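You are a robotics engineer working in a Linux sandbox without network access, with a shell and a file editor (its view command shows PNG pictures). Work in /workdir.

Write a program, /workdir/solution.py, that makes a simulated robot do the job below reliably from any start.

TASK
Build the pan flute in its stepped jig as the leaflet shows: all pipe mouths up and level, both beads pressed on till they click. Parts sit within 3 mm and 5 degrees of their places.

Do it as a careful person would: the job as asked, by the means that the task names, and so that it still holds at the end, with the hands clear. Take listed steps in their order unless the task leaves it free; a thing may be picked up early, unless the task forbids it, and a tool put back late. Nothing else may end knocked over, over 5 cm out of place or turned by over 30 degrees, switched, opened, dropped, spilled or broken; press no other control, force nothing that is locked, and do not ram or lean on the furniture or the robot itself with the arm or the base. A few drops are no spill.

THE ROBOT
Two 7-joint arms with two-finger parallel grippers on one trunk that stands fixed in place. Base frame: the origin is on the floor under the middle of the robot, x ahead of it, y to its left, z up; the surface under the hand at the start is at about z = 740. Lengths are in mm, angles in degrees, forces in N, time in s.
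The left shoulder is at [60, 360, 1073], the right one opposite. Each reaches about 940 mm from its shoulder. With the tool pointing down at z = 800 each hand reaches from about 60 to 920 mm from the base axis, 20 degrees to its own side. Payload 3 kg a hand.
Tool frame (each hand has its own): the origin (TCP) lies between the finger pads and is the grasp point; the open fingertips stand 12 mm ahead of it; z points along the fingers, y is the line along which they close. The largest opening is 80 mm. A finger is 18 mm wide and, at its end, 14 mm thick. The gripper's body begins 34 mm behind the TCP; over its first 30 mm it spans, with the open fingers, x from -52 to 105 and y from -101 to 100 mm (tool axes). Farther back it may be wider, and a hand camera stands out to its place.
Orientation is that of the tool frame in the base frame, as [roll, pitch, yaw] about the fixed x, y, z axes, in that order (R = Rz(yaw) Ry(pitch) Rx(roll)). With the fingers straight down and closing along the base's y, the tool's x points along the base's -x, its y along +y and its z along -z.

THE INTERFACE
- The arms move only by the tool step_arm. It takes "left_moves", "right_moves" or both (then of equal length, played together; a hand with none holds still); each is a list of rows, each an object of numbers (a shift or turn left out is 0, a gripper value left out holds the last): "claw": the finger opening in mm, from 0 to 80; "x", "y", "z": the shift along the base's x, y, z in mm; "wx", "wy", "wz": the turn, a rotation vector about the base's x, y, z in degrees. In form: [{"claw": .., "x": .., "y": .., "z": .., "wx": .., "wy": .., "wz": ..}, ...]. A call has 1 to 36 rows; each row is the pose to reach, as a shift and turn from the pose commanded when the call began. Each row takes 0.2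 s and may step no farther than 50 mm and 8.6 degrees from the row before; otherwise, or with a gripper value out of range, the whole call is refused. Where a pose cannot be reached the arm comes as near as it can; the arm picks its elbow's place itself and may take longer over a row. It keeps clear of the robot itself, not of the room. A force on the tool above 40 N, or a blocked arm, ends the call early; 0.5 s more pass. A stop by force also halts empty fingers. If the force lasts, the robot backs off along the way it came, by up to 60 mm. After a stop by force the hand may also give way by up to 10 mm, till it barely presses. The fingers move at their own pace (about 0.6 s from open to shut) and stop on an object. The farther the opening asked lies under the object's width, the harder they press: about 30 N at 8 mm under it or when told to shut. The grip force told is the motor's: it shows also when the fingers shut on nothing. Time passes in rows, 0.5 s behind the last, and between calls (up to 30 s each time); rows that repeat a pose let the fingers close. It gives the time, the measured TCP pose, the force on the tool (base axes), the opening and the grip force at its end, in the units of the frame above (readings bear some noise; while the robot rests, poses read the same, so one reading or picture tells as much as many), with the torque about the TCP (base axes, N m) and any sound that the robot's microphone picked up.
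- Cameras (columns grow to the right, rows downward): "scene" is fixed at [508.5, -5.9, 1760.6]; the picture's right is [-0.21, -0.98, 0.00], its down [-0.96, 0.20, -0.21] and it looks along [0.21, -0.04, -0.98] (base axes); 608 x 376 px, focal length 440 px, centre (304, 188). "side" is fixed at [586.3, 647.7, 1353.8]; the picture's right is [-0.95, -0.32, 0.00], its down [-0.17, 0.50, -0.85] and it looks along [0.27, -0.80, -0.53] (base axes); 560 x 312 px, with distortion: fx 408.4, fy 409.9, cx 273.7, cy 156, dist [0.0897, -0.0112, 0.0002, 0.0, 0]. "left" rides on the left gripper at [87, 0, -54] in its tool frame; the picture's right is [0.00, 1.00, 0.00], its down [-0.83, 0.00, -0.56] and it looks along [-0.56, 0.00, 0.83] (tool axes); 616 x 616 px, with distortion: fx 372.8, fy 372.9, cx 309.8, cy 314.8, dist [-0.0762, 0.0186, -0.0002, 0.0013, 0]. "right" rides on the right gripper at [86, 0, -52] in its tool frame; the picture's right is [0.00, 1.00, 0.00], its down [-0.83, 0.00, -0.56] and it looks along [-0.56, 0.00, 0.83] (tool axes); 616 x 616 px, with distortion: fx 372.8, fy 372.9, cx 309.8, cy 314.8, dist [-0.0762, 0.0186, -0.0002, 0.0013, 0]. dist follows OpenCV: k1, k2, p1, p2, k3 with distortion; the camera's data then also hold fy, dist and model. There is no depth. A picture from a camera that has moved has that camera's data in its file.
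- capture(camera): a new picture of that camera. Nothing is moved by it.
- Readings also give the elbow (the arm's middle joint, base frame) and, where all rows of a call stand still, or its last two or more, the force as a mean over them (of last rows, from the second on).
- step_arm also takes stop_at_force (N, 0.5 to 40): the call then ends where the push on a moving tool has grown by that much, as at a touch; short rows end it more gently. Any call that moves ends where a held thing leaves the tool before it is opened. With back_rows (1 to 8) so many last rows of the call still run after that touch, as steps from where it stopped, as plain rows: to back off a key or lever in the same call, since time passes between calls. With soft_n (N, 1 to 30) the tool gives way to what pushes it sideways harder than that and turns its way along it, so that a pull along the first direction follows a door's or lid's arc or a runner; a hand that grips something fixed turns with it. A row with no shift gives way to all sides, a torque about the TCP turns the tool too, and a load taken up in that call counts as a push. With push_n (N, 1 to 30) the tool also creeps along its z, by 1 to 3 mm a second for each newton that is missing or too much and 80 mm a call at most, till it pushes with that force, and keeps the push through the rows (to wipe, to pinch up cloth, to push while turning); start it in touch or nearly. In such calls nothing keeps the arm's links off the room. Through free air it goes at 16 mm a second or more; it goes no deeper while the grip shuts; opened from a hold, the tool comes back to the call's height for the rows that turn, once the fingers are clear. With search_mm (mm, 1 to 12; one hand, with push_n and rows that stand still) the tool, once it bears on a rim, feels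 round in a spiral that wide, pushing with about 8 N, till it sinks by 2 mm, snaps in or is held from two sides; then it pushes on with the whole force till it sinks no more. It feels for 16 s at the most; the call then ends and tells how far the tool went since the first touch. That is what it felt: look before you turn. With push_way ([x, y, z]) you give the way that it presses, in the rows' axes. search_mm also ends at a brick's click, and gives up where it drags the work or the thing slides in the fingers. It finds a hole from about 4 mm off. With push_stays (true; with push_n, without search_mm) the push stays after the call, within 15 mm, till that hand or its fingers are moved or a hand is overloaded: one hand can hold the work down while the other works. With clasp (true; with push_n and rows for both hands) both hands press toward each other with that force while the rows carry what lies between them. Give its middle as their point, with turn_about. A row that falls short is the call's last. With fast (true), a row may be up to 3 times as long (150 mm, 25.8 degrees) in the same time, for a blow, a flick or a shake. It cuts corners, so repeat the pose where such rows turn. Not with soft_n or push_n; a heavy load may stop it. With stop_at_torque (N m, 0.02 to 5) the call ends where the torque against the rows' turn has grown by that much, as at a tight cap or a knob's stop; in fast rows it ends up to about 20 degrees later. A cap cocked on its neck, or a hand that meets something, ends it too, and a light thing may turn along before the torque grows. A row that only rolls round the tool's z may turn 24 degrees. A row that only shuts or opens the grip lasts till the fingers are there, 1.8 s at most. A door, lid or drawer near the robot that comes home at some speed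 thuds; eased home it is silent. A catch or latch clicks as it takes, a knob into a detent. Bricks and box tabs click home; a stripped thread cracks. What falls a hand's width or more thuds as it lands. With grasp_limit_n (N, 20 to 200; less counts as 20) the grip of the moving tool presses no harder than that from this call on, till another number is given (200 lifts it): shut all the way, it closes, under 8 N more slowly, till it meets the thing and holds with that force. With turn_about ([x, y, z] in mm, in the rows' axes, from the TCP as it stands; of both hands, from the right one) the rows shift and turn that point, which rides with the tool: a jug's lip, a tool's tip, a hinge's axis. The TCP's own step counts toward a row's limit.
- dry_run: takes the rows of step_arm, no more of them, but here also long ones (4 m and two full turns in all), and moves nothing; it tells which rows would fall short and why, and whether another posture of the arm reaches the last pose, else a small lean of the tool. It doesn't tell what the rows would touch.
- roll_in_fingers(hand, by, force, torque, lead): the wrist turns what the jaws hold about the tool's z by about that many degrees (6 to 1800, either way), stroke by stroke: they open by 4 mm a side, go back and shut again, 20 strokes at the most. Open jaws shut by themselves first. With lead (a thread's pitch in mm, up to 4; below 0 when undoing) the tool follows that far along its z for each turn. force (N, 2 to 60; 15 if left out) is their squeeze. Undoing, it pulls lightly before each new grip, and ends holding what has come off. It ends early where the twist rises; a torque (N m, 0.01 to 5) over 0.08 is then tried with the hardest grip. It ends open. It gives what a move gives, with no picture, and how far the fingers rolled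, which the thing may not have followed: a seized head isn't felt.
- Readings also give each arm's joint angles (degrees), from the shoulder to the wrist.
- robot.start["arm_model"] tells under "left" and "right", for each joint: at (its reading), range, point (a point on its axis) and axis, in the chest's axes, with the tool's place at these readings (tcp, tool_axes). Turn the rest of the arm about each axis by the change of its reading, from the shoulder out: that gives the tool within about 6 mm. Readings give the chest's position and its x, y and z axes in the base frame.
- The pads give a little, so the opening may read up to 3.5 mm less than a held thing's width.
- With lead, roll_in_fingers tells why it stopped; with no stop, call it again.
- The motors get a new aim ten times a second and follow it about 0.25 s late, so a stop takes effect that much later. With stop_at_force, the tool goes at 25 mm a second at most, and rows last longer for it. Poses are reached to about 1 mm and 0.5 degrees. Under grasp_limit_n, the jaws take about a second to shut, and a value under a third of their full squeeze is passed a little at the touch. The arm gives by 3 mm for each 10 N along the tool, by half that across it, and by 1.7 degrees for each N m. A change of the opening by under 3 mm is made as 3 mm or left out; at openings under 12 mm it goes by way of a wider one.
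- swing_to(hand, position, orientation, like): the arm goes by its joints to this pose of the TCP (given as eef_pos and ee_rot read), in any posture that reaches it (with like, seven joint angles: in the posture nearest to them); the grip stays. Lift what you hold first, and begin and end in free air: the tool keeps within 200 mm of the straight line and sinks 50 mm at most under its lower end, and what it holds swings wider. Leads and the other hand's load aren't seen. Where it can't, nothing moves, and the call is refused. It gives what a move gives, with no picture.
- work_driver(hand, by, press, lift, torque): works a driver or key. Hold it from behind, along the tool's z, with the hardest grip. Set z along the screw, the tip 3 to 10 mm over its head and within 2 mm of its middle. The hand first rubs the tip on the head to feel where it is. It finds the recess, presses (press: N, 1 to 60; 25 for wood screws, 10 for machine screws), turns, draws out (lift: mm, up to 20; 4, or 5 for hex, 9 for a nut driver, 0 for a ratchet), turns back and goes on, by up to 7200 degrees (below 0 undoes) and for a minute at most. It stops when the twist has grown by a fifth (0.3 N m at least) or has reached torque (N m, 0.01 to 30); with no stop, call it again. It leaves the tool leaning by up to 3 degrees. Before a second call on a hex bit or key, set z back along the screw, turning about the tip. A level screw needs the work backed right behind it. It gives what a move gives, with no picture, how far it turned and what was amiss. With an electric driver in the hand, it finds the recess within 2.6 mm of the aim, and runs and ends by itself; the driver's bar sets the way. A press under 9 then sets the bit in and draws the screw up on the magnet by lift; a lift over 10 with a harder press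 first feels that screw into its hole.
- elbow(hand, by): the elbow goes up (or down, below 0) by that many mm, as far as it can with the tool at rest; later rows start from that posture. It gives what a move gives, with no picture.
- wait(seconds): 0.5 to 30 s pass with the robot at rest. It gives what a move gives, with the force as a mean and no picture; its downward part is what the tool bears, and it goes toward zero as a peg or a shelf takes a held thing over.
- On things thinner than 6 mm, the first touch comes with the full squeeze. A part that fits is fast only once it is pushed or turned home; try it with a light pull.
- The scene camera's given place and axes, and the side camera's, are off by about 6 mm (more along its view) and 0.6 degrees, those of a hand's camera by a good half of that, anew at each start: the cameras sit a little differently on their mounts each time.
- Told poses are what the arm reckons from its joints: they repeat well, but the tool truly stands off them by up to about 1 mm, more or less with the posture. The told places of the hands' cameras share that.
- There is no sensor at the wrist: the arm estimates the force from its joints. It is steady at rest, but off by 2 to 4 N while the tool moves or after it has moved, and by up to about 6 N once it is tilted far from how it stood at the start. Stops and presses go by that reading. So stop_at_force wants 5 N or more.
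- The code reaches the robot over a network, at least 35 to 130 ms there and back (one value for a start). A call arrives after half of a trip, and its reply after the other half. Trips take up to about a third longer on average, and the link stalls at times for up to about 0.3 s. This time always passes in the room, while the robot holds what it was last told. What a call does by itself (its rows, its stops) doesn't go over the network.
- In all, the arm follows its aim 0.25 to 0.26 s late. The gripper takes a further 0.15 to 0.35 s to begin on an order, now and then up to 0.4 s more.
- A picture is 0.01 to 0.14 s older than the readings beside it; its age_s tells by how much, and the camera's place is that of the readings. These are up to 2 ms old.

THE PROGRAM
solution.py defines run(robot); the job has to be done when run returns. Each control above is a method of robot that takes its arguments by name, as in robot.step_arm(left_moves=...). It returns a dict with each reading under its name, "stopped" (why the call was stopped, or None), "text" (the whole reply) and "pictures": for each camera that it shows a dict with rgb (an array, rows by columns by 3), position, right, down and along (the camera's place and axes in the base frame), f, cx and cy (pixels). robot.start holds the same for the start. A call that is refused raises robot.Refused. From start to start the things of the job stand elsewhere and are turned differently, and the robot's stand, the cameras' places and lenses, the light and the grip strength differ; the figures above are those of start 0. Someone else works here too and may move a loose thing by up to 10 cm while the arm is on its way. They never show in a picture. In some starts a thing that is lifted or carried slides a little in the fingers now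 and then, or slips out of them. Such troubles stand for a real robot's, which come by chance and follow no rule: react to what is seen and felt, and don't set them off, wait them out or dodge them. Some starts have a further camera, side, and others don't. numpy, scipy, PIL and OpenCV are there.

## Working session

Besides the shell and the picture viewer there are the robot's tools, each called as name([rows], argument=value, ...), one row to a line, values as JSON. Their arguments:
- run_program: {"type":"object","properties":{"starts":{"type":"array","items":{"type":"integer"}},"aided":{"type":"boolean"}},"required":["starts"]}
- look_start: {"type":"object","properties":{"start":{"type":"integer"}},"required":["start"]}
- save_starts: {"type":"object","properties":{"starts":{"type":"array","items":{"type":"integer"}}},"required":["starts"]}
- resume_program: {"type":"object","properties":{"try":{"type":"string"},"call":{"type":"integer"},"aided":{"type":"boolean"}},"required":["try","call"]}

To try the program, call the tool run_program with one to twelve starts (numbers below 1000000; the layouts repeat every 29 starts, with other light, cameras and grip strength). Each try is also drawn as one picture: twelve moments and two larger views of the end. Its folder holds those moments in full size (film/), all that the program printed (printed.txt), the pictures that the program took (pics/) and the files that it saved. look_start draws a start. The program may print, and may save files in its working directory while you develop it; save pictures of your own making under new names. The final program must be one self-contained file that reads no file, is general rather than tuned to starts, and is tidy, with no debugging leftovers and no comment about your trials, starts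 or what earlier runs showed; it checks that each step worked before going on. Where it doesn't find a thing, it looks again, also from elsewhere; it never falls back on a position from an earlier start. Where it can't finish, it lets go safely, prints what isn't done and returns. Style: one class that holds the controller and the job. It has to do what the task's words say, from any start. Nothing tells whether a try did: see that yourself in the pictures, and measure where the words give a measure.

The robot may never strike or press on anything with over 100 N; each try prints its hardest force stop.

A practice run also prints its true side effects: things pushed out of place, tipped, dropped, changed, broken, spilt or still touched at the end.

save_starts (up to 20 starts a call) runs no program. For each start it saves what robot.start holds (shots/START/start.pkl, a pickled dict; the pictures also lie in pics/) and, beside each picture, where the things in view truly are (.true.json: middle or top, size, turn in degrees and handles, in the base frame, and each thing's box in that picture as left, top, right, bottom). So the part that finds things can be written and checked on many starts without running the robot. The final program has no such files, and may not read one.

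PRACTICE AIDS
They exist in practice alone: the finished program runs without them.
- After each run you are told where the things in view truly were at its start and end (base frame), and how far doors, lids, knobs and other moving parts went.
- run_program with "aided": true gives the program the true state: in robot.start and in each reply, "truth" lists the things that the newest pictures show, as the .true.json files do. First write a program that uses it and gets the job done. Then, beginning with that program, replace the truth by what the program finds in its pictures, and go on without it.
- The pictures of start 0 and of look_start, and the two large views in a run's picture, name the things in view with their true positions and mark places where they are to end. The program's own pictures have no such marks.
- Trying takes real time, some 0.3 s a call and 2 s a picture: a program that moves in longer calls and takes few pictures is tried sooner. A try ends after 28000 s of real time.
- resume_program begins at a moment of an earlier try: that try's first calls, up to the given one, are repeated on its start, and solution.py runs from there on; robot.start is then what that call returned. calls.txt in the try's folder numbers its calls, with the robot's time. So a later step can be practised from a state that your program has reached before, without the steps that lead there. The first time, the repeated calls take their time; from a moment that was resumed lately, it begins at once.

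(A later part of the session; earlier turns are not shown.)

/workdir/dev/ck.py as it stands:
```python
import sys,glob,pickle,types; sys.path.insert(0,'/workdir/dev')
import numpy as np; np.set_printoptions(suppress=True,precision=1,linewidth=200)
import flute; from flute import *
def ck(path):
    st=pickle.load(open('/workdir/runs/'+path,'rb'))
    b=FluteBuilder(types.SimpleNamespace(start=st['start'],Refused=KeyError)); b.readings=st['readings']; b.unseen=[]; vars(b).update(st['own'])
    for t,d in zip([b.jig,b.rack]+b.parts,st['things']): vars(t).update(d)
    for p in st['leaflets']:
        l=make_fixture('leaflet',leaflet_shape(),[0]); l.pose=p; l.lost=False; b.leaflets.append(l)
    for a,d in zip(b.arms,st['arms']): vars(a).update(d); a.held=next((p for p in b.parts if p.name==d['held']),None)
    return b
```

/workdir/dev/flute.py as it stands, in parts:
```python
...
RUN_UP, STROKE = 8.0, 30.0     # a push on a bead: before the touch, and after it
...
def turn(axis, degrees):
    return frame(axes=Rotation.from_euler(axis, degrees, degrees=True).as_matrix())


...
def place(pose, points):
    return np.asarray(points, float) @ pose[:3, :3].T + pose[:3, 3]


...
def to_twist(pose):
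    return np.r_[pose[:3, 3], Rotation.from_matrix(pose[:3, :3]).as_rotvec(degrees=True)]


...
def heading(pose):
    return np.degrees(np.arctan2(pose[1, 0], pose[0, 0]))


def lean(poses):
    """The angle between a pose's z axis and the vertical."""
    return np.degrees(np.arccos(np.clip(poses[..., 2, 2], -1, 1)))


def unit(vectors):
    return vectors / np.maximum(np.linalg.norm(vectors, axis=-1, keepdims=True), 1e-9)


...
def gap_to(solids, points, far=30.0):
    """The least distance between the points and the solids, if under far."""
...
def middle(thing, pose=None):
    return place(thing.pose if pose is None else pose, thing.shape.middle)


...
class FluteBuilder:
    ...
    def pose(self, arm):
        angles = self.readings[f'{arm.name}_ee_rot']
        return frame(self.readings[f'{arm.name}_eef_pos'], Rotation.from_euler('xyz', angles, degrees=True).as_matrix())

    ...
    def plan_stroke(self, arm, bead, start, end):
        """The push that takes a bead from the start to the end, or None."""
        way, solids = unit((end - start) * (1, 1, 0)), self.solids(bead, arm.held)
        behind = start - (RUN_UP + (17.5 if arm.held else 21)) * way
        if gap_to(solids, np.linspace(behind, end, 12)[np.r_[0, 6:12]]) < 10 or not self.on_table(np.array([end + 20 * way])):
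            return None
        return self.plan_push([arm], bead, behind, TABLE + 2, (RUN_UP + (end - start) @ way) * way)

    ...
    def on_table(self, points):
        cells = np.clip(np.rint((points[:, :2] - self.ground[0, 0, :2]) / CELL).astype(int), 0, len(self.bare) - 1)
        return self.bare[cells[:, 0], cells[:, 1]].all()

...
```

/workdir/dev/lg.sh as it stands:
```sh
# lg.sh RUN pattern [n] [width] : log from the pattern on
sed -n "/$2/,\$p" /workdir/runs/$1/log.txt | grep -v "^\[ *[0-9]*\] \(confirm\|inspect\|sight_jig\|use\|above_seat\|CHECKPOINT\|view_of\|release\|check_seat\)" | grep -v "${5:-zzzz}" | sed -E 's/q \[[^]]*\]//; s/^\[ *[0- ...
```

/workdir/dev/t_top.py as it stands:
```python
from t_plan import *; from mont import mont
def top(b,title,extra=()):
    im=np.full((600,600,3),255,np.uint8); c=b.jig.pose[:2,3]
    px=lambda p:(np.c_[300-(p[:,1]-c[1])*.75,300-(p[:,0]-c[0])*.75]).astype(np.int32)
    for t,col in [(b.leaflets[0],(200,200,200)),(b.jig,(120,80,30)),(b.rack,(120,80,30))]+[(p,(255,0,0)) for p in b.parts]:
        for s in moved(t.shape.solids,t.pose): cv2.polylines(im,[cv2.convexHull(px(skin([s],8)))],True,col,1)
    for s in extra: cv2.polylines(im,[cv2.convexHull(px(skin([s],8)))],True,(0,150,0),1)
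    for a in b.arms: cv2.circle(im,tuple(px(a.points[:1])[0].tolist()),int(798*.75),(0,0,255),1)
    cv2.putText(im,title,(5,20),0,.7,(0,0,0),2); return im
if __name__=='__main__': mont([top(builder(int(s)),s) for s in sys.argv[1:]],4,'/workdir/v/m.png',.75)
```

```bash
cd /workdir; ls runs/018_start3 | head -50; cat runs/018_start3/printed.txt | cut -c1-150 | head -40; grep -n "CHECKPOINT" runs/018_start3/log.txt | head -12; cat dev/src/20_shapes.py
```

```text
calls.txt
ck_013.pkl
ck_021.pkl
ck_031.pkl
ck_130.pkl
ck_140.pkl
ck_148.pkl
ck_158.pkl
ck_166.pkl
ck_176.pkl
ck_184.pkl
ck_194.pkl
ck_202.pkl
ck_212.pkl
ck_221.pkl
ck_231.pkl
ck_239.pkl
ck_249.pkl
ck_257.pkl
ck_267.pkl
ck_268.pkl
ck_272.pkl
ck_276.pkl
ck_280.pkl
ck_284.pkl
ck_288.pkl
ck_292.pkl
ck_296.pkl
ck_300.pkl
ck_304.pkl
ck_308.pkl
film
film.png
log.txt
pics
printed.txt
solution.py
views.pkl
seek t=160..208 first bead
seek t=226..244 first bead
seek t=276..284 first bead
rake t=88..284 left first bead
TROUBLE t=499 n=267 first bead : no hand can take the first bead from where it lies
seek t=502..510 first bead
TROUBLE t=510 n=272 first bead : no hand can take the first bead from where it lies
seek t=510..523 first bead
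TROUBLE t=523 n=276 first bead : no hand can take the first bead from where it lies
seek t=523..536 first bead
TROUBLE t=536 n=280 first bead : no hand can take the first bead from where it lies
seek t=536..549 first bead
TROUBLE t=549 n=284 first bead : no hand can take the first bead from where it lies
seek t=549..562 first bead
TROUBLE t=562 n=288 first bead : no hand can take the first bead from where it lies
TROUBLE t=562 n=288 second bead : no hand can take the second bead from where it lies
seek t=562..575 second bead
TROUBLE t=575 n=292 second bead : no hand can take the second bead from where it lies
seek t=575..588 second bead
TROUBLE t=588 n=296 second bead : no hand can take the second bead from where it lies
seek t=588..601 second bead
TROUBLE t=601 n=300 second bead : no hand can take the second bead from where it lies
seek t=601..615 second bead
TROUBLE t=615 n=304 second bead : no hand can take the second bead from where it lies
seek t=615..628 second bead
TROUBLE t=628 n=308 second bead : no hand can take the second bead from where it lies
Not in place: first bead, second bead (no hand can take the second bead from where it lies).
real 1071 clock 637.3 clicks 0
86:[   49] CHECKPOINT 13 free_bead first bead
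88:[   49] CHECKPOINT 13 free_bead second bead
91:[   50] CHECKPOINT 13 advance pegged bar
115:[   68] CHECKPOINT 21 seat right
149:[  101] CHECKPOINT 31 advance pegged bar
152:[  101] CHECKPOINT 31 advance red pipe
1324:[  535] CHECKPOINT 130 seat left
1358:[  576] CHECKPOINT 140 advance red pipe
1361:[  576] CHECKPOINT 140 advance orange pipe
1393:[  590] CHECKPOINT 148 seat left
1427:[  611] CHECKPOINT 158 advance orange pipe
1430:[  611] CHECKPOINT 158 advance yellow pipe
# ---------------------------------------------------------------- the shapes of the things
# A shape has solids, edge samples, flanks (round walls along z) and marks (points of known colour; side marks
# are those that hold when it lies on its side).
# An edge sample is a row of: point, tangent, a step into free air, and a direction with the least
# cosine between it and the line of sight at which the edge shows.

def line(start, end, out, facing=UP, least=-2.0, spacing=4.0):
    start, end = np.array(start, float), np.array(end, float)
    count = max(2, int(np.linalg.norm(end - start) / spacing))
    points = start + ((np.arange(count) + 0.7) / (count + 0.4))[:, None] * (end - start)
    return np.c_[points, np.tile(np.r_[unit(end - start), 0.6 * np.array(out), facing, least], (count, 1))]


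def rectangle(x0, x1, y0, y1, z, rise=1, spacing=4.0):
    return np.concatenate([line((x0, y, z), (x1, y, z), (0, s, rise), spacing=spacing) for y, s in ((y0, -1), (y1, 1))]
                          + [line((x, y0, z), (x, y1, z), (s, 0, rise), spacing=spacing) for x, s in ((x0, -1), (x1, 1))])


def circle(x, y, z, radius, step=(0.6, 0.6), facing=(0, 1), least=-2.0, count=20):
    """step and facing are given as (outward, upward)."""
    angle = (np.arange(count) + 0.5) * 2 * np.pi / count
    out = np.c_[np.cos(angle), np.sin(angle), np.zeros(count)]
    return np.c_[(x, y, z) + radius * out, np.cross(UP, out), step[0] * out + step[1] * UP,
                 unit(facing[0] * out + facing[1] * UP), np.full(count, least)]


def bore(x, z, radius, chamfer, up=1, count=20):
    """The rim of a chamfered hole: the chamfer's inner edge, or its outer one where that hides it."""
    return np.r_[circle(x, 0, z - up * chamfer, radius, (0, up * (chamfer + 0.5)), (-1, up), 0.05, count),
                 circle(x, 0, z, radius + chamfer, (0, up * 0.5), (1, -up), 0.05, count)]


def spots(xs, ys, zs):
    return np.array([(x, y, z) for x in xs for y in ys for z in zs], float)


def ring(radius, z, count=8):
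    return circle(0, 0, z, radius, count=count)[:, :3]


def make_shape(solids, edges, marks, flanks=(), spacing=3.0, side_marks=()):
    return SimpleNamespace(solids=solids, edges=np.concatenate(edges), marks=marks, flanks=flanks, spacing=spacing,
                           side_marks=side_marks, middle=solids[0].pose[:3, 3])


def joined(shapes, poses):
    """One shape made of several upright ones."""
    edges = [np.c_[place(pose, shape.edges[:, :3]), shape.edges[:, 3:12] @ np.kron(np.eye(3), pose[:3, :3].T), shape.edges[:, 12]]
             for shape, pose in zip(shapes, poses)]
    flanks = [(*place(pose, (x, y, (z0 + z1) / 2))[:2], radius, z0 + pose[2, 3], z1 + pose[2, 3])
              for shape, pose in zip(shapes, poses) for x, y, radius, z0, z1 in shape.flanks]
    return make_shape([s for shape, pose in zip(shapes, poses) for s in moved(shape.solids, pose)], edges, [], flanks)


def jig_shape():
    """x runs from the longest pipe to the shortest; the origin is on the table."""
    solids = [box(-124, 124, -44.5, 44.5, 0, 12)]
    edges = [rectangle(-124, 124, -44.5, 44.5, 12, spacing=6)]
    for x, length in zip(HOLES, PIPE_LENGTHS):
        top = STEP_TOP - length
        solids.append(box(x - 10.5, x + 10.5, -16, 16, 12, top))
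        edges += [rectangle(x - 10.5, x + 10.5, -16, 16, top), bore(x, top, 8.65, 0.9, count=14)]
    for s in (-1, 1):
        solids += [box(s * 78, s * 111.7, -20.8, 20.8, 12, POST), box(s * 104.5, s * 111.7, -20.8, 20.8, POST, POST + 5)]
        edges += [line((s * 78, -20.8, POST), (s * 78, 20.8, POST), (-s, 0, 1)),
                  line((s * 111.7, -20.8, POST), (s * 111.7, 20.8, POST), (s, 0, 0)),
                  line((s * 104.5, -14.6, POST), (s * 104.5, 14.6, POST), (-s, 0, 1)),
                  line((s * 104.5, -14.6, POST + 5), (s * 104.5, 14.6, POST + 5), (-s, 0, 1), (s, 0, 0), 0.05)]
        for t in (-1, 1):
            solids.append(box(s * 84.5, s * 104.5, t * 14.6, t * 20.8, POST, POST + 5))
            edges += [line((s * 78, t * 20.8, POST), (s * 111.7, t * 20.8, POST), (0, t, 0)),
                      line((s * 84.5, t * 14.6, POST), (s * 104.5, t * 14.6, POST), (0, -t, 1)),
                      line((s * 84.5, t * 14.6, POST + 5), (s * 104.5, t * 14.6, POST + 5), (0, -t, 1), (0, t, 0), 0.05),
                      circle(s * 116, t * 36, 12.5, 3.3, count=10)]
            edges += [line((s * x, t * 20.8, 12), (s * x, t * 20.8, POST), (s * o, t, 0), spacing=6)
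                      for x, o in ((78, -1), (111.7, 1))]
    steps = np.concatenate([spots([x], (-12, 12), [STEP_TOP - n]) for x, n in zip(HOLES, PIPE_LENGTHS)])
    rim = np.linspace(-110, 110, 9)
    marks = [('maple', 1.0, steps), ('maple', 0.6, spots((-95, -84, 84, 95), (-8, 8), [POST])),
             ('walnut', 1.0, spots(rim, (-38, 38), [12])),
             ('walnut', 0.4, np.r_[spots((-108, 108), (-12, 0, 12), [POST + 5]), spots((-95, 95), (-18, 18), [POST + 5])]),
             ('walnut', -0.5, np.r_[spots(rim, (-60, 60), [0]), spots((-138, 138), (-30, 0, 30), [0])])]
    return make_shape(solids, edges, marks)


def bar_shape(pegged):
    solids = [box(-104, 104, -14, 14, 0, BAR)]
    edges = [rectangle(-104, 104, -14, 14, BAR), rectangle(-104, 104, -14, 14, 0, -1, 6)]
    edges += [line((s * 104, t * 14, 0), (s * 104, t * 14, BAR), (s, t, 0)) for s in (-1, 1) for t in (-1, 1)]
    edges += [bore(x, z, 8.55, 1.35, up) for x in HOLES for z, up in ((BAR, 1), (0, -1))]
    flanks = []
    for x in PEGS:
        if pegged:
            solids += [rod(x, 0, 6.5, BAR, COLLAR), rod(x, 0, 3.5, COLLAR, PIN)]
            flanks += [(x, 0, 6.5, BAR + 1.3, COLLAR - 1.3), (x, 0, 3.5, COLLAR, PIN - 1)]
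            edges += [circle(x, 0, z, 6.5, count=14) for z in (BAR + 1.3, COLLAR - 1.3)]
            edges += [circle(x, 0, COLLAR, 5.2, (0, 0.6), count=12), circle(x, 0, PIN, 2.5, (0, 0.6), count=10)]
        else:
            edges += [bore(x, z, 4.1, 1.3, up, 14) for z, up in ((BAR, 1), (0, -1))]
    colour, along = 'ebony' if pegged else 'ivory', np.linspace(-94.5, 94.5, 10)
    marks = [(colour, 1.0, np.r_[spots(along, (-10, 10), [BAR]), spots((-100, 100), [0], [BAR])]),
             (colour, -0.6, spots(along, (-27, 27), [7])), (colour, -0.4, spots((-117, 117), (-8, 0, 8), [7])),
             ('dark', 0.4, spots(HOLES, [0], [BAR]))]
    if pegged:
        marks.append((colour, -0.3, spots(PEGS, [0], [COLLAR - 4])))
    side_marks = [(colour, 1.0, spots(along, (4, 12), [7])), (colour, -0.6, spots(along, [0], (-24, 38))),
                  (colour, -0.4, spots((-117, 117), (-8, 8), [7]))]
    return make_shape(solids, edges, marks, flanks, side_marks=side_marks)


def pipe_shape(length, colour):
    edges = [circle(0, 0, length, 7.14, count=24), circle(0, 0, length, 5.66, (0, 0.6), count=24)]
    edges += [circle(0, 0, z, 8, (0.6, 0), count=30) for z in (3.3, 8.2, length - 8.06)]
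    marks = [(colour, 1.0, spots([0], [0], np.linspace(length - 38, length - 20, 4))),
             ('cane', 0.6, ring(6.5, length)), ('dark', 0.4, spots([0], [0], [length]))]
    along = np.linspace(14, length - 14, 7)
    side_marks = [(colour, 1.0, spots((-3, 3), [0], along)), (colour, -0.5, spots((-18, 18), [0], along)),
                  (colour, -0.3, spots([0], [0], (-8, length + 8)))]
    return make_shape([rod(0, 0, 8, 0, length)], edges, marks, [(0, 0, 8, 3.3, length - 1)], 4.0, side_marks)


def bead_shape():
    edges = [circle(0, 0, BEAD, 6, (0, 0.6), count=24), circle(0, 0, 12.9, 9.45, (0.6, 0.3), count=28),
             circle(0, 0, 2.8, 9.45, (0.6, -0.6), (-1, 0.6), 0, 28), circle(0, 0, 0, 8.1, (0.6, -0.6), (1, -0.6), 0, 28)]
    marks = [('pink', 1.0, np.r_[ring(5, 14, 6), [(0, 0, 14)]]), ('pink', -1.0, ring(18, 10, 10))]
    return make_shape([rod(0, 0, 9.45, 2.8, 12.9), rod(0, 0, 7.5, 0, 14.7), rod(0, 0, 6, 0, BEAD)], edges, marks,
                      [(0, 0, 9.45, 2.8, 12.9)], 2.0)


def rack_shape():
    edges = [rectangle(-98, 98, -44, 44, RACK, spacing=6), rectangle(-98, 98, -44, 44, 0, 0, 6)]
    along = np.linspace(-90, 90, 8)
    marks = [('walnut', 1.0, spots(along, (-37, -12, 12, 37), [RACK])),
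             ('table', 0.6, spots(along, (-64, 64), [10])), ('table', 0.3, spots((-118, 118), (-30, 0, 30), [10]))]
    return make_shape([box(-98, 98, -44, 44, 0, RACK)], edges, marks)


def leaflet_shape():
    """A tent whose printed face leans back toward +y."""
    face = shift(0, -98, 0) @ turn('x', -29)
    corners = place(face, [(-210, 0, 0), (210, 0, 0), (210, 0, 303), (-210, 0, 303)])
    edges = [line(a, b, (0, -4, 4), spacing=10) for a, b in zip(corners, np.roll(corners, 1, 0))]
    across = np.linspace(-195, 195, 9)
    marks = [('paper', 1.0, place(face, spots(across, [0], (12, 40, 120, 220)))),
             ('table', 0.6, spots(across, [-114], [0])),
             ('paper', -0.4, place(face, spots((-226, 226), [0], (12, 40, 120))))]
    solids = [box(-210, 210, 0, 40, 0, 303, face), box(-210, 210, 0, 96, 0, 150), box(-210, 210, 45, 96, 0, 265)]
    return make_shape(solids, edges, marks)


def hand_solids(gap):
    """The two fingers, then the gripper's body and what rides on it, in the tool frame."""
    solids = []
    for s in (-1, 1):
        g = gap / 2
        solids += [box(-9, 9, s * g, s * (g + 14.5), -7, 12), box(-10, 10, s * (g + 6), s * (g + 21), -15, -7),
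                   box(-11, 11, s * (g + 10), s * (g + 27.5), -34, -15)]
    return solids + [box(-21, 21, -101, 101, -60, -34), box(-29, 29, -104, 104, -104, -60), box(-52, -28, -18, 18, -83, -45),
                     box(-14, 14, -18, 18, -13, 13, shift(88, 0, -66) @ turn('y', -34)), box(20, 85, -8, 8, -100, -72),
                     box(-38, 38, -100, 100, -150, -104), rod(0, 0, 47, -290, -104)]
```

```bash
cd /workdir; cat dev/t_plan.py dev/t_dry.py | head -120; python dev/t_top.py 0 3 12 19 22 25 5 27
```

```text
import sys;sys.path.insert(0,'/workdir/dev')
from lv import *; import time,types
def builder(s):
    st=start(s%29); b=FluteBuilder(types.SimpleNamespace(start=st)); T,leaf=true(s)
    for t in [b.jig,b.rack]+b.parts: t.pose=T[t.name]; t.lost=False
    if s%29 in (8,11): leaf=b.jig.pose@shift(-40,330,0)
    l=make_fixture('leaflet',leaflet_shape(),[0]); l.pose=leaf; l.lost=False; b.leaflets=[l]; b.unseen=[]
    for a in b.arms: a.calibrated=True; a.parked=True
    return b
def desc(part,p):
    if p is None: return 'NONE'
    g=part.pose@p.approach; r=to_twist(p.roll)[3]
    return f'{p.cost:.0f}{p.arm.name[0]}{np.degrees(np.arcsin(-g[2,0])):+.0f}'+(f'r{r:.0f}' if abs(r)>1 else '')+('' if p.hold.exact else f'w{p.hold.width}')
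if __name__=='__main__':
  for s in map(int,sys.argv[1:]):
    b=builder(s); t0=time.time(); o=[]
    for part in b.parts:
        t1=time.time(); p=b.plan(part,b.jig.pose@part.seat,part.entry); d=desc(part,p)
        if time.time()-t1>3: d+=f'({time.time()-t1:.0f}s)'
        o.append(d); part.pose=b.jig.pose@part.seat; part.done=True
    print(s,*o,round(time.time()-t0),flush=True)
"""Runs the job's decisions with the handling stubbed out, on saved surveys."""
from t_survey import *
def dry(s,ims,change=None):
    b=FluteBuilder(types.SimpleNamespace(start=start(s),Refused=KeyError)); S=pickle.load(open(f'/workdir/dev/surveys/{s}.pkl','rb')); T,_=true(s)
    for t,p in zip([b.jig,b.rack]+b.parts,S['poses']): t.pose=T[t.name] if p is None else p; t.lost=False
    for p in S['leaflets']:
        l=make_fixture('leaflet',leaflet_shape(),[0]); l.pose=p; l.lost=False; b.leaflets.append(l)
    b.bare,b.ground,b.unseen=S['bare'],S['ground'],[]
    for a in b.arms: a.calibrated=a.parked=True
    if change: change(b)
    o=[]; t0=[time.time()]
    def say(x):
        dt=time.time()-t0[0]; t0[0]=time.time(); o.append(x+(f'({dt:.0f}s)' if dt>3 else ''))
    def J(p): return str(place(inverse(b.jig.pose),p[:3,3] if p.ndim==2 else p)[:2].round().astype(int).tolist()).replace(' ','')
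    def pick(part,plan):
        a=plan.arm; say(part.name[:3]+':'+desc(part,plan)); a.held,a.grip,a.width=part,inverse(plan.hold.pose),plan.hold.width
        b.readings[a.name+'_finger_gap']=a.width
        for x in b.arms: x.parked=x is not a
    def seat(a): a.held.pose=b.seat_of(a.held); a.held.clicked=True; a.held=None
    def set_down(a,places):
        part=a.held; tools=(np.reshape(places,(-1,1,4,4))@part.turns@inverse(a.grip)).reshape(-1,4,4)
        _,k=cheapest(a,shift(z=3)@tools,slant(tools),a.width+SPARE,b.solids(part),[30*UP]); goal=tools[k]@a.grip
        ims.append(top(b,f'{s} {part.name}',moved(part.shape.solids,goal))); say(f'->{J(goal)}lean{lean(goal):.0f}/{len(places)}')
        if part.kind=='bead' and lean(goal)>50: goal=shift(*middle(part,goal)[:2],TABLE)@turn('z',np.degrees(np.arctan2(goal[1,2],goal[0,2]))+90)@resting(part.shape,90)
        part.pose=goal; a.held=None
    def push(plan):
        say(f'p{plan.cost:.0f}')
        for p in b.parts:
            if p.lost and p.kind=='bar': p.pose=shift(*(middle(p)+.55*plan.way)[:2],TABLE)@turn('z',heading(p.pose))
    rt=b.plan_raking
    def rake_target(a,bead):
        t=rt(a,bead); say(f'rake{J(bead.pose)}>'+''.join(map(J,t))+(' e%.1f'%b.effort(bead,shift(*t[-1][:2],TABLE)) if t else '')); return t
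    def seek(p): p.lost=False
    b.pick,b.seat,b.set_down,b.push,b.plan_raking,b.seek=pick,seat,set_down,push,rake_target,seek
    b.survey=lambda r:None; b.look=lambda a:None; b.inspect=lambda a,v:None; b.confirm=lambda *a:True; b.rise=lambda *a:None
    t1=time.time(); b.build(); print(s,*o,'OK' if all(p.done for p in b.parts) else f'FAILED {b.trouble}',round(time.time()-t1),flush=True)
if __name__=='__main__':
    ims=[]
    for s in sys.argv[2:]: dry(int(s),ims)
    if ims: mont(ims,4,sys.argv[1],.7)
```

View /workdir/v/m.png

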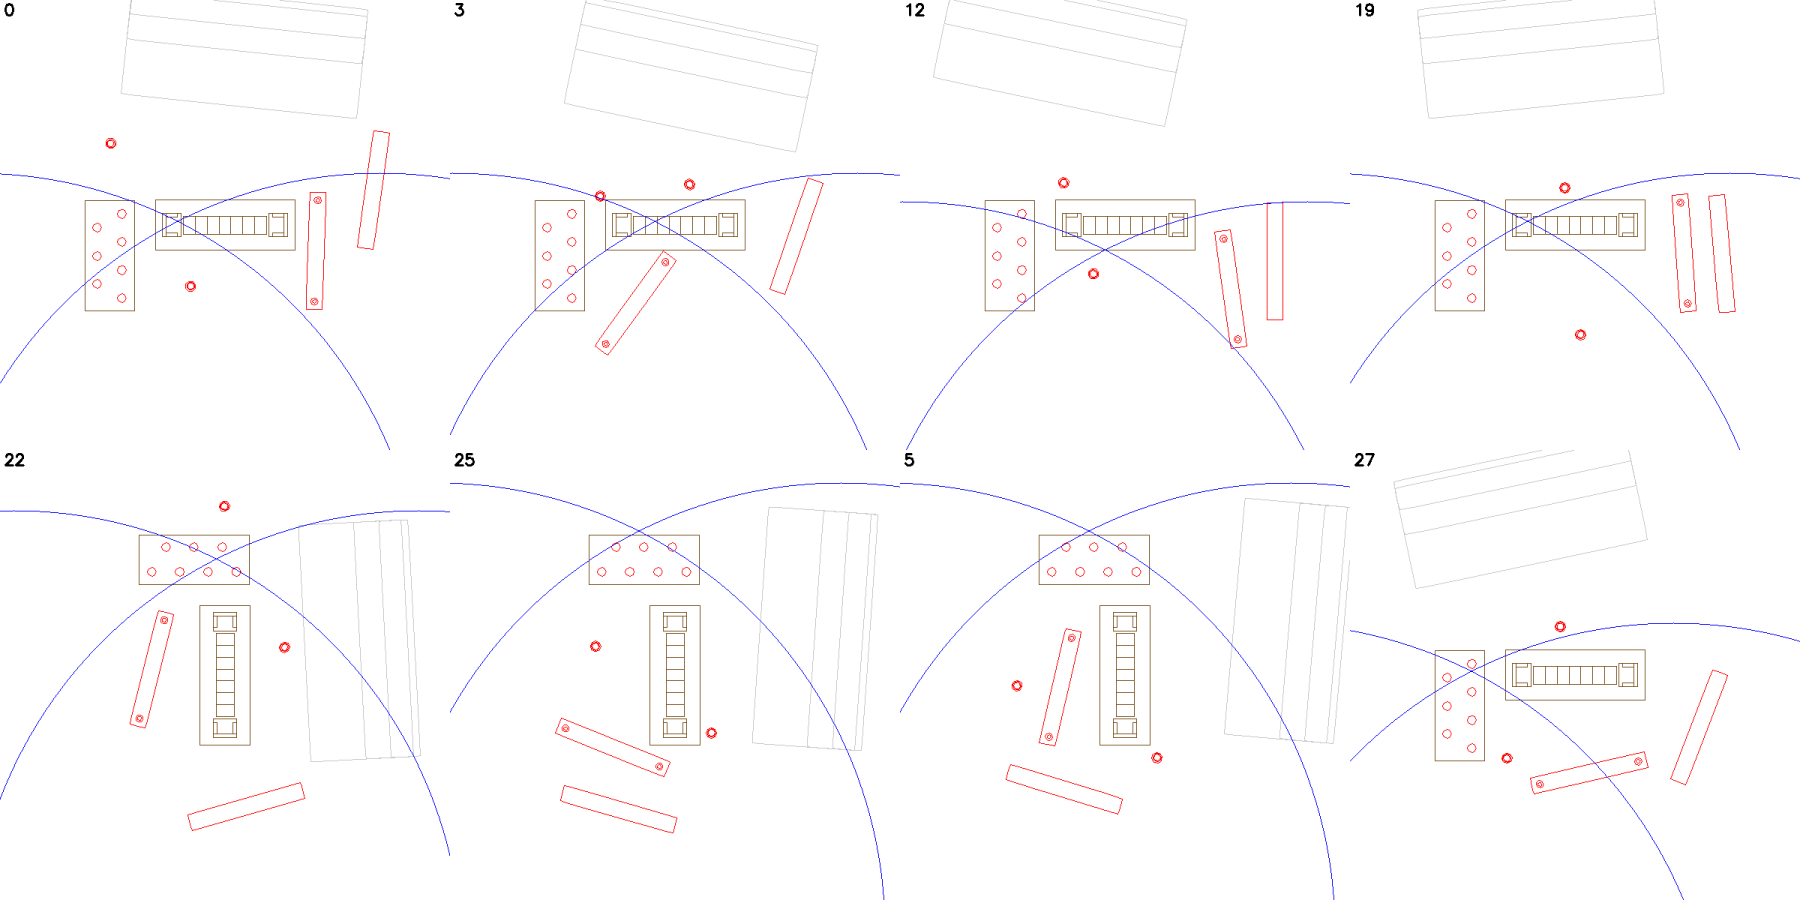

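```bash
cd /workdir; sh dev/lg.sh 018_start3 "rake left" 60 170 "fit \|look\|travel\|spot" 
```

```text
rake left first bead
plan_raking left first bead
plan_raking -> [[852.4 -35.4 748. ],[867.4 -9.4 748. ],[867.5 20.6 748. ],[867.5 50.6 748. ],[859.8 79.6 748. ],[852.1 108.6 748. ],[844.4 137.5 748. ],[836.6 166.5 748. 
push 
park right
 play l n=32 t=107.3 at [796.6 -67.1 914.3] err [-0.2 -0.2 -0.3 0. -0. -0.2] F [1.1, -0.4, -1.3] gap 15.8 24.3 
 play l n=1 t=108.1 at [796.7 -67.1 904.9] err [-0.1 -0.2 0.3 -0.1 -0.1 -0.1] F [0.2, -2.1, -2.8] gap 15.8 23.3 
 play l n=9 {'saf': 8} t=110.4 at [796.6 -67.5 859.1] err [-0.2 -0.6 -0.5 0. -0. -0.1] F [0.9, -0.3, -0.4] gap 15.8 24.2 
 play l n=8 {'saf': 10} t=112.6 at [815.7 -33.7 859.9] err [-0.2 0.3 0.3 0. -0. -0.1] F [0.7, -1.3, -1.8] gap 15.8 23.8 
 play l n=1 t=113.4 at [813.9 -37.8 859.4] err [ 0. -0.4 -0.2 0. -0. -0.1] F [1.6, -2.1, -3.0] gap 15.8 23.8 
 play l n=3 t=114.5 at [814.4 -36.9 893.7] err [ 0.5 0.5 -0.7 0. -0. -0.1] F [1.3, 0.0, -2.3] gap 15.8 23.6 
push 
park right
 play l n=37 t=123.8 at [810.2 -40.5 914.3] err [-0.1 0. 0. 0.1 0. 0. ] F [1.3, 0.3, -0.5] gap 15.8 24.0 
 play l n=1 t=124.5 at [810.5 -40.8 904.8] err [ 0.2 -0.3 0.5 0.1 -0. 0. ] F [1.4, -1.7, -1.7] gap 15.8 24.1 
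 play l n=9 {'saf': 8} t=126.9 at [810.3 -40.7 859.3] err [ 0. -0.2 0. 0.1 0. 0. ] F [1.3, -2.4, -0.5] gap 15.8 24.2 
 play l n=8 {'saf': 10} t=129.0 at [829. -7.9 859.1] err [-0.6 -0.2 -0.2 0.1 0. 0. ] F [1.5, -1.2, -1.6] gap 15.8 23.7 
 play l n=1 t=129.7 at [828. -11.1 859.5] err [ 0.5 0.1 0.2 0.2 -0. -0. ] F [1.7, -2.6, -1.0] gap 15.8 24.1 
 play l n=3 t=130.9 at [827.8 -11. 894.6] err [0.3 0.2 0.1 0.1 0. 0. ] F [1.6, -1.6, -2.3] gap 15.8 23.2 
push 
park right
 play l n=27 t=137.4 at [823.1 -23.9 911.3] err [ 0. -0. -0. -0.3 -0.1 0.2] F [1.3, -1.4, -3.0] gap 15.8 24.1 
 play l n=1 t=138.1 at [823.1 -23.9 901.9] err [ 0. -0. 0.6 -0.3 -0.1 0.2] F [1.5, -1.5, -0.7] gap 15.8 24.0 
 play l n=10 {'saf': 8} t=140.7 at [823.1 -23.9 856. ] err [ 0. -0. -0.3 -0.3 -0. 0.2] F [0.6, -1.1, -2.0] gap 15.8 24.3 
 play l n=8 {'saf': 10} t=142.8 at [823. 14.3 856.3] err [-0.1 -0.7 -0. 0.2 0. 0.2] F [1.6, -1.2, -3.4] gap 15.6 24.1 
 play l n=1 t=143.6 at [823.1 11.3 856.1] err [ 0. 0.3 -0.2 0.2 0. 0.2] F [0.2, -1.3, -2.9] gap 15.6 24.2 
 play l n=3 t=144.8 at [822.6 10.9 891.8] err [-0.5 -0.1 0.7 0.2 0. 0.2] F [1.4, -1.5, -3.0] gap 15.6 24.3 
push 
park right
 play l n=32 t=152.4 at [827.5 3.3 913.5] err [ 0.3 -0.3 -0.3 -0.1 0. -0.2] F [1.1, 0.2, -3.9] gap 15.6 25.0 
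 play l n=1 t=153.1 at [827.6 3.1 904.4] err [ 0.4 -0.5 0.6 -0.1 -0.1 -0.2] F [1.2, -0.5, -1.2] gap 15.6 24.0 
 play l n=10 {'saf': 8} t=155.7 at [827.2 3.9 858.6] err [-0. 0.3 -0.2 -0.1 -0.1 -0.2] F [0.8, -1.6, 0.1] gap 15.6 23.8 
 play l n=8 {'saf': 10} t=157.8 at [831.2 42.9 859.1] err [ 0.2 0.4 0.3 -0.1 -0.1 -0.2] F [2.5, -1.0, -2.6] gap 15.6 24.1 
 play l n=1 t=158.5 at [830.9 38.8 859.2] err [ 0.3 0.3 0.4 -0.1 -0.1 -0.2] F [0.1, 1.2, -1.5] gap 15.6 24.2 
 play l n=3 t=159.7 at [830.8 38.6 894. ] err [ 0.2 0.1 -0.2 -0.1 0. -0.2] F [1.3, -1.2, -2.9] gap 15.6 23.9 
seek first bead
 play l n=11 t=162.6 at [831.1 187.6 976. ] err [ 0.6 -0.4 -0.4 0.2 0.1 0. ] F [1.1, -0.6, -1.7] gap 15.6 24.5 
 play l n=27 t=169.0 at [744.1 -20.9 976.5] err [-0.3 -0.2 0.1 0.1 -0. -0.1] F [2.7, -0.6, -1.6] gap 15.6 23.8 
 play l n=32 t=178.4 at [ 844.9 56.6 1019.5] err [ 0.2 -0.3 -0. 0. 0.1 0. ] F [2.7, -1.6, -3.4] gap 15.6 24.5 
 play l n=7 t=180.6 at [ 844.1 44.4 1019.3] err [-0.5 -0.3 -0.2 -0. -0.2 -0.2] F [1.8, -0.3, -3.0] gap 15.6 24.0 
 play l n=17 t=191.2 at [ 673.4 123.4 1114. ] err [-0.2 -0.1 0.3 0.2 0.1 0.1] F [1.2, 0.2, -0.7] gap 15.6 24.3 
 play l n=15 t=195.0 at [ 607.3 -126.6 1113.6] err [ 0.7 -0.1 -0.1 -0.1 0. -0.4] F [1.9, -1.2, -1.6] gap 15.6 24.3 
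 play l n=4 t=201.6 at [ 606.8 -126.5 1113.5] err [ 0.2 -0. -0.2 -0.1 0. 0.1] F [1.9, -0.7, -1.0] gap 15.6 23.8 
 play l n=15 t=205.3 at [ 673.8 123.8 1114.1] err [ 0.2 0.3 0.4 -0.2 0.1 0.4] F [2.9, -2.7, 0.4] gap 15.6 23.7 
 play l n=7 t=207.5 at [ 660.8 24.6 1140.5] err [ 0. -0.7 0.3 -0.2 0. 0. ] F [0.1, -0.1, 0.1] gap 15.6 24.2 
push 
park right
 play l n=12 t=218.1 at [847.9 34. 913.6] err [ 0.6 0.2 -0.2 -0.1 -0. -0.1] F [1.7, -1.7, -2.8] gap 15.6 23.9 
 play l n=1 t=218.9 at [847.8 33.8 904.1] err [ 0.5 0. 0.3 -0.1 -0. -0.1] F [-0.2, -0.5, -1.7] gap 15.6 24.0 
 play l n=9 {'saf': 8} t=221.2 at [847.4 33.9 858.5] err [ 0.1 0.1 -0.3 -0.1 -0. -0.2] F [2.0, -1.4, -1.4] gap 15.6 24.5 
 play l n=10 {'saf': 10} t=223.7 at [832.9 81.1 859.3] err [-0. -0. 0.5 -0.1 -0. -0.1] F [2.5, -1.7, -3.1] gap 15.6 23.5 
 play l n=1 t=224.5 at [834.2 78. 858.7] err [ 0.1 0.7 -0.1 -0.1 -0. -0.1] F [1.3, -1.1, -1.4] gap 15.6 24.3 
 play l n=3 t=225.8 at [834.2 77.7 893.8] err [ 0.1 0.4 0.1 -0.1 -0. -0.1] F [1.2, -2.3, -1.0] gap 15.6 24.0 
seek first bead
 play l n=8 t=228.2 at [807.3 169.8 998.4] err [-0. 0.1 0.5 -0.1 0. 0.1] F [3.5, -0.9, -0.6] gap 15.6 24.5 
 play l n=23 t=233.6 at [737. 8.6 976. ] err [ 0.5 0.4 -0.4 -0.1 -0.3 -0.3] F [2.0, -1.4, 0.4] gap 15.6 23.6 
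 play l n=32 t=242.2 at [ 837. 85.5 1019.9] err [ 0.2 -0.3 0.4 -0. -0.1 0.2] F [0.7, -3.6, -5.6] gap 15.6 23.9 
 play l n=7 t=244.4 at [ 836.4 73.1 1019.7] err [-0.3 -0.5 0.2 0.1 0.1 -0. ] F [2.0, -2.7, -2.7] gap 15.6 24.1 
push 
park right
```

```bash
cd /workdir; grep -n "plan_raking" runs/018_start3/log.txt | cut -c1-120 | head -20; cat > dev/t1.py <<'E'
from ck import *
b=ck('018_start3/ck_130.pkl'); arm=b.arms[0]
for bead in b.parts[-2:]:
    print(bead.name,bead.pose[:3,3],lean(bead.pose),bead.lost,bead.shut_in)
    start=middle(bead)
    for angle in range(0,360,30):
        end=start+place(turn('z',heading(b.jig.pose)+angle),(STROKE,0,0))
        way, solids = unit((end - start) * (1, 1, 0)), b.solids(bead, arm.held)
        behind = start - (RUN_UP + 17.5) * way
        print(angle,round(gap_to(solids, np.linspace(behind, end, 12)[np.r_[0, 6:12]]),1), b.on_table(np.array([end + 20 * way])), bool(b.plan_stroke(arm,bead,start,end)))
print(to_twist(arm.grip))
E
python dev/t1.py
```

```text
211:[  136] plan_raking left first bead
212:[  149] plan_raking -> [[852.4 -35.4 748. ],[867.4  -9.4 748. ],[867.5  20.6 748. ],[867.5  50.6 748. ],[859.8  79.6
1321:[  535] plan_raking left second bead
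1322:[  535] plan_raking -> [] 0.0s
1386:[  590] plan_raking left first bead
1387:[  590] plan_raking -> [] 0.0s
1390:[  590] plan_raking left second bead
1391:[  590] plan_raking -> [] 0.0s
1455:[  624] plan_raking left first bead
1456:[  624] plan_raking -> [] 0.0s
1459:[  624] plan_raking left second bead
1460:[  624] plan_raking -> [] 0.0s
1524:[  672] plan_raking left first bead
1525:[  672] plan_raking -> [] 0.0s
1528:[  672] plan_raking left second bead
1529:[  672] plan_raking -> [] 0.0s
1593:[  721] plan_raking left first bead
1594:[  721] plan_raking -> [] 0.0s
1597:[  721] plan_raking left second bead
1598:[  721] plan_raking -> [] 0.0s
first bead [807.3  95.1 769.2] 130.8318487665806 False True
0 5.9 True False
30 6.9 True False
60 6.9 True False
90 6.9 True False
120 6.9 True False
150 6.9 True False
180 4.7 True False
210 3.1 True False
240 7.0 True False
270 7.1 True False
300 4.8 True False
330 7.0 True False
second bead [815.7  97.3 740.2] 0.002830866228362459 False True
0 5.9 True False
30 6.0 True False
60 6.6 True False
90 7.1 True False
120 -4.0 True False
150 -4.0 True False
180 5.9 True False
210 2.1 True False
240 6.1 True False
270 5.7 True False
300 -4.0 True False
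330 -4.0 True False
[  -0.7    0.   120.1  -90.  -155.8    0.1]
```

```bash
cd /workdir; sh dev/lg.sh 018_start3 "rake left" 400 170 | grep "fit \|seek\|push" | head -24
```

```text
push 
 fit red pipe [20] sup 0.85 n 140 at [842.6 -53.2 778.4] -149.1 d [ 0.05 -0.05 0.11 0.03 -0.06 0. ] 0.0s
 fit red pipe [20] sup 0.85 n 140 at [842.6 -53.2 778.4] -149.1 d [ 0.05 -0.05 0.11 0.03 -0.06 0. ] 0.0s
 fit first bead [20] sup 0.80 n 77 at [852.2 -35.3 740.1] 0.1 d [-0.17 0.05 -0.04 0.03 0.03 0.01] 0.0s
push 
 fit red pipe [21] sup 0.80 n 140 at [856.9 -27.5 779.5] 31.0 d [-0.09 -0.03 0.16 -0.01 -0.05 0. ] 0.0s
 fit red pipe [21] sup 0.85 n 140 at [859.1 -28.8 779.9] 31.1 d [-1.08 -0.01 0.52 0.02 -0.83 0. ] 0.0s
 fit first bead [21] sup 0.68 n 79 at [867.4 -10.3 740.1] 0.0 d [ 0.02 -0.86 0. 0.02 0. -0.04] 0.0s
push 
 fit red pipe [22] sup 0.78 n 140 at [866.9 -0.4 780.8] -132.8 d [ 0.42 -0.02 -0.21 0.01 -0.14 0. ] 0.0s
 fit red pipe [22] sup 0.82 n 140 at [869. -0.9 782.2] -132.7 d [ 1.47 -0. -0.64 0.06 0.57 0. ] 0.0s
 fit first bead [22] sup 1.00 n 59 at [864.5 19.7 740.1] 0.1 d [-2.94 -0.93 -0.06 0.05 0.05 0.11] 0.0s
push 
 fit red pipe [23] sup 0.88 n 106 at [866.3 28.9 779.6] 45.9 d [-0. 0.02 -0.05 -0.05 -0.3 -0. ] 0.0s
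 fit red pipe [23] sup 0.89 n 108 at [866.5 28.8 779.7] 45.9 d [ 0.02 0.02 -0.07 -0.06 -0.42 -0. ] 0.0s
 fit first bead [23] sup 0.20 n 79 at [862.4 49.7 740.1] 0.2 d [-5.15 -0.88 -0.07 0. 0.01 0.04] 0.0s
seek first bead
 fit first bead [24, 25] sup 0.89 n 78 at [815.3 104.6 750.2] 0.0 d [-1.18 -0.12 -1.78 0.96 -0.01 0.03] 0.0s
 fit first bead [24, 25] sup 0.76 n 53 at [815.1 108.6 768.8] -0.0 d [-1.37 3.34 -0.14 -4.63 -0.37 -0.03] 0.0s
 fit first bead [24, 25] sup 0.68 n 57 at [815.1 113.9 760. ] 1.4 d [-1.23 1.42 -1.7 1.81 0.02 1.44] 0.0s
 fit first bead [24, 25] sup 0.64 n 59 at [814. 113.9 760.1] 8.1 d [ -1.41 1.51 -1.58 1.6 0.77 -15.91] 0.0s
 fit first bead [24, 25] sup 0.46 n 59 at [807.5 109.7 759.9] 61.9 d [-2.07 1.37 -1.39 -0.49 -0.63 13.93] 0.0s
 fit first bead [24, 25] sup 0.42 n 58 at [806.5 107.9 760.6] 75.5 d [-2.43 1.36 -0.69 -0.32 -0.98 3.53] 0.0s
 fit first bead [24, 25] sup 0.50 n 66 at [807.2 105.8 761.4] 96.5 d [-1.54 2.1 0.09 0.05 -0.47 0.53] 0.0s
```

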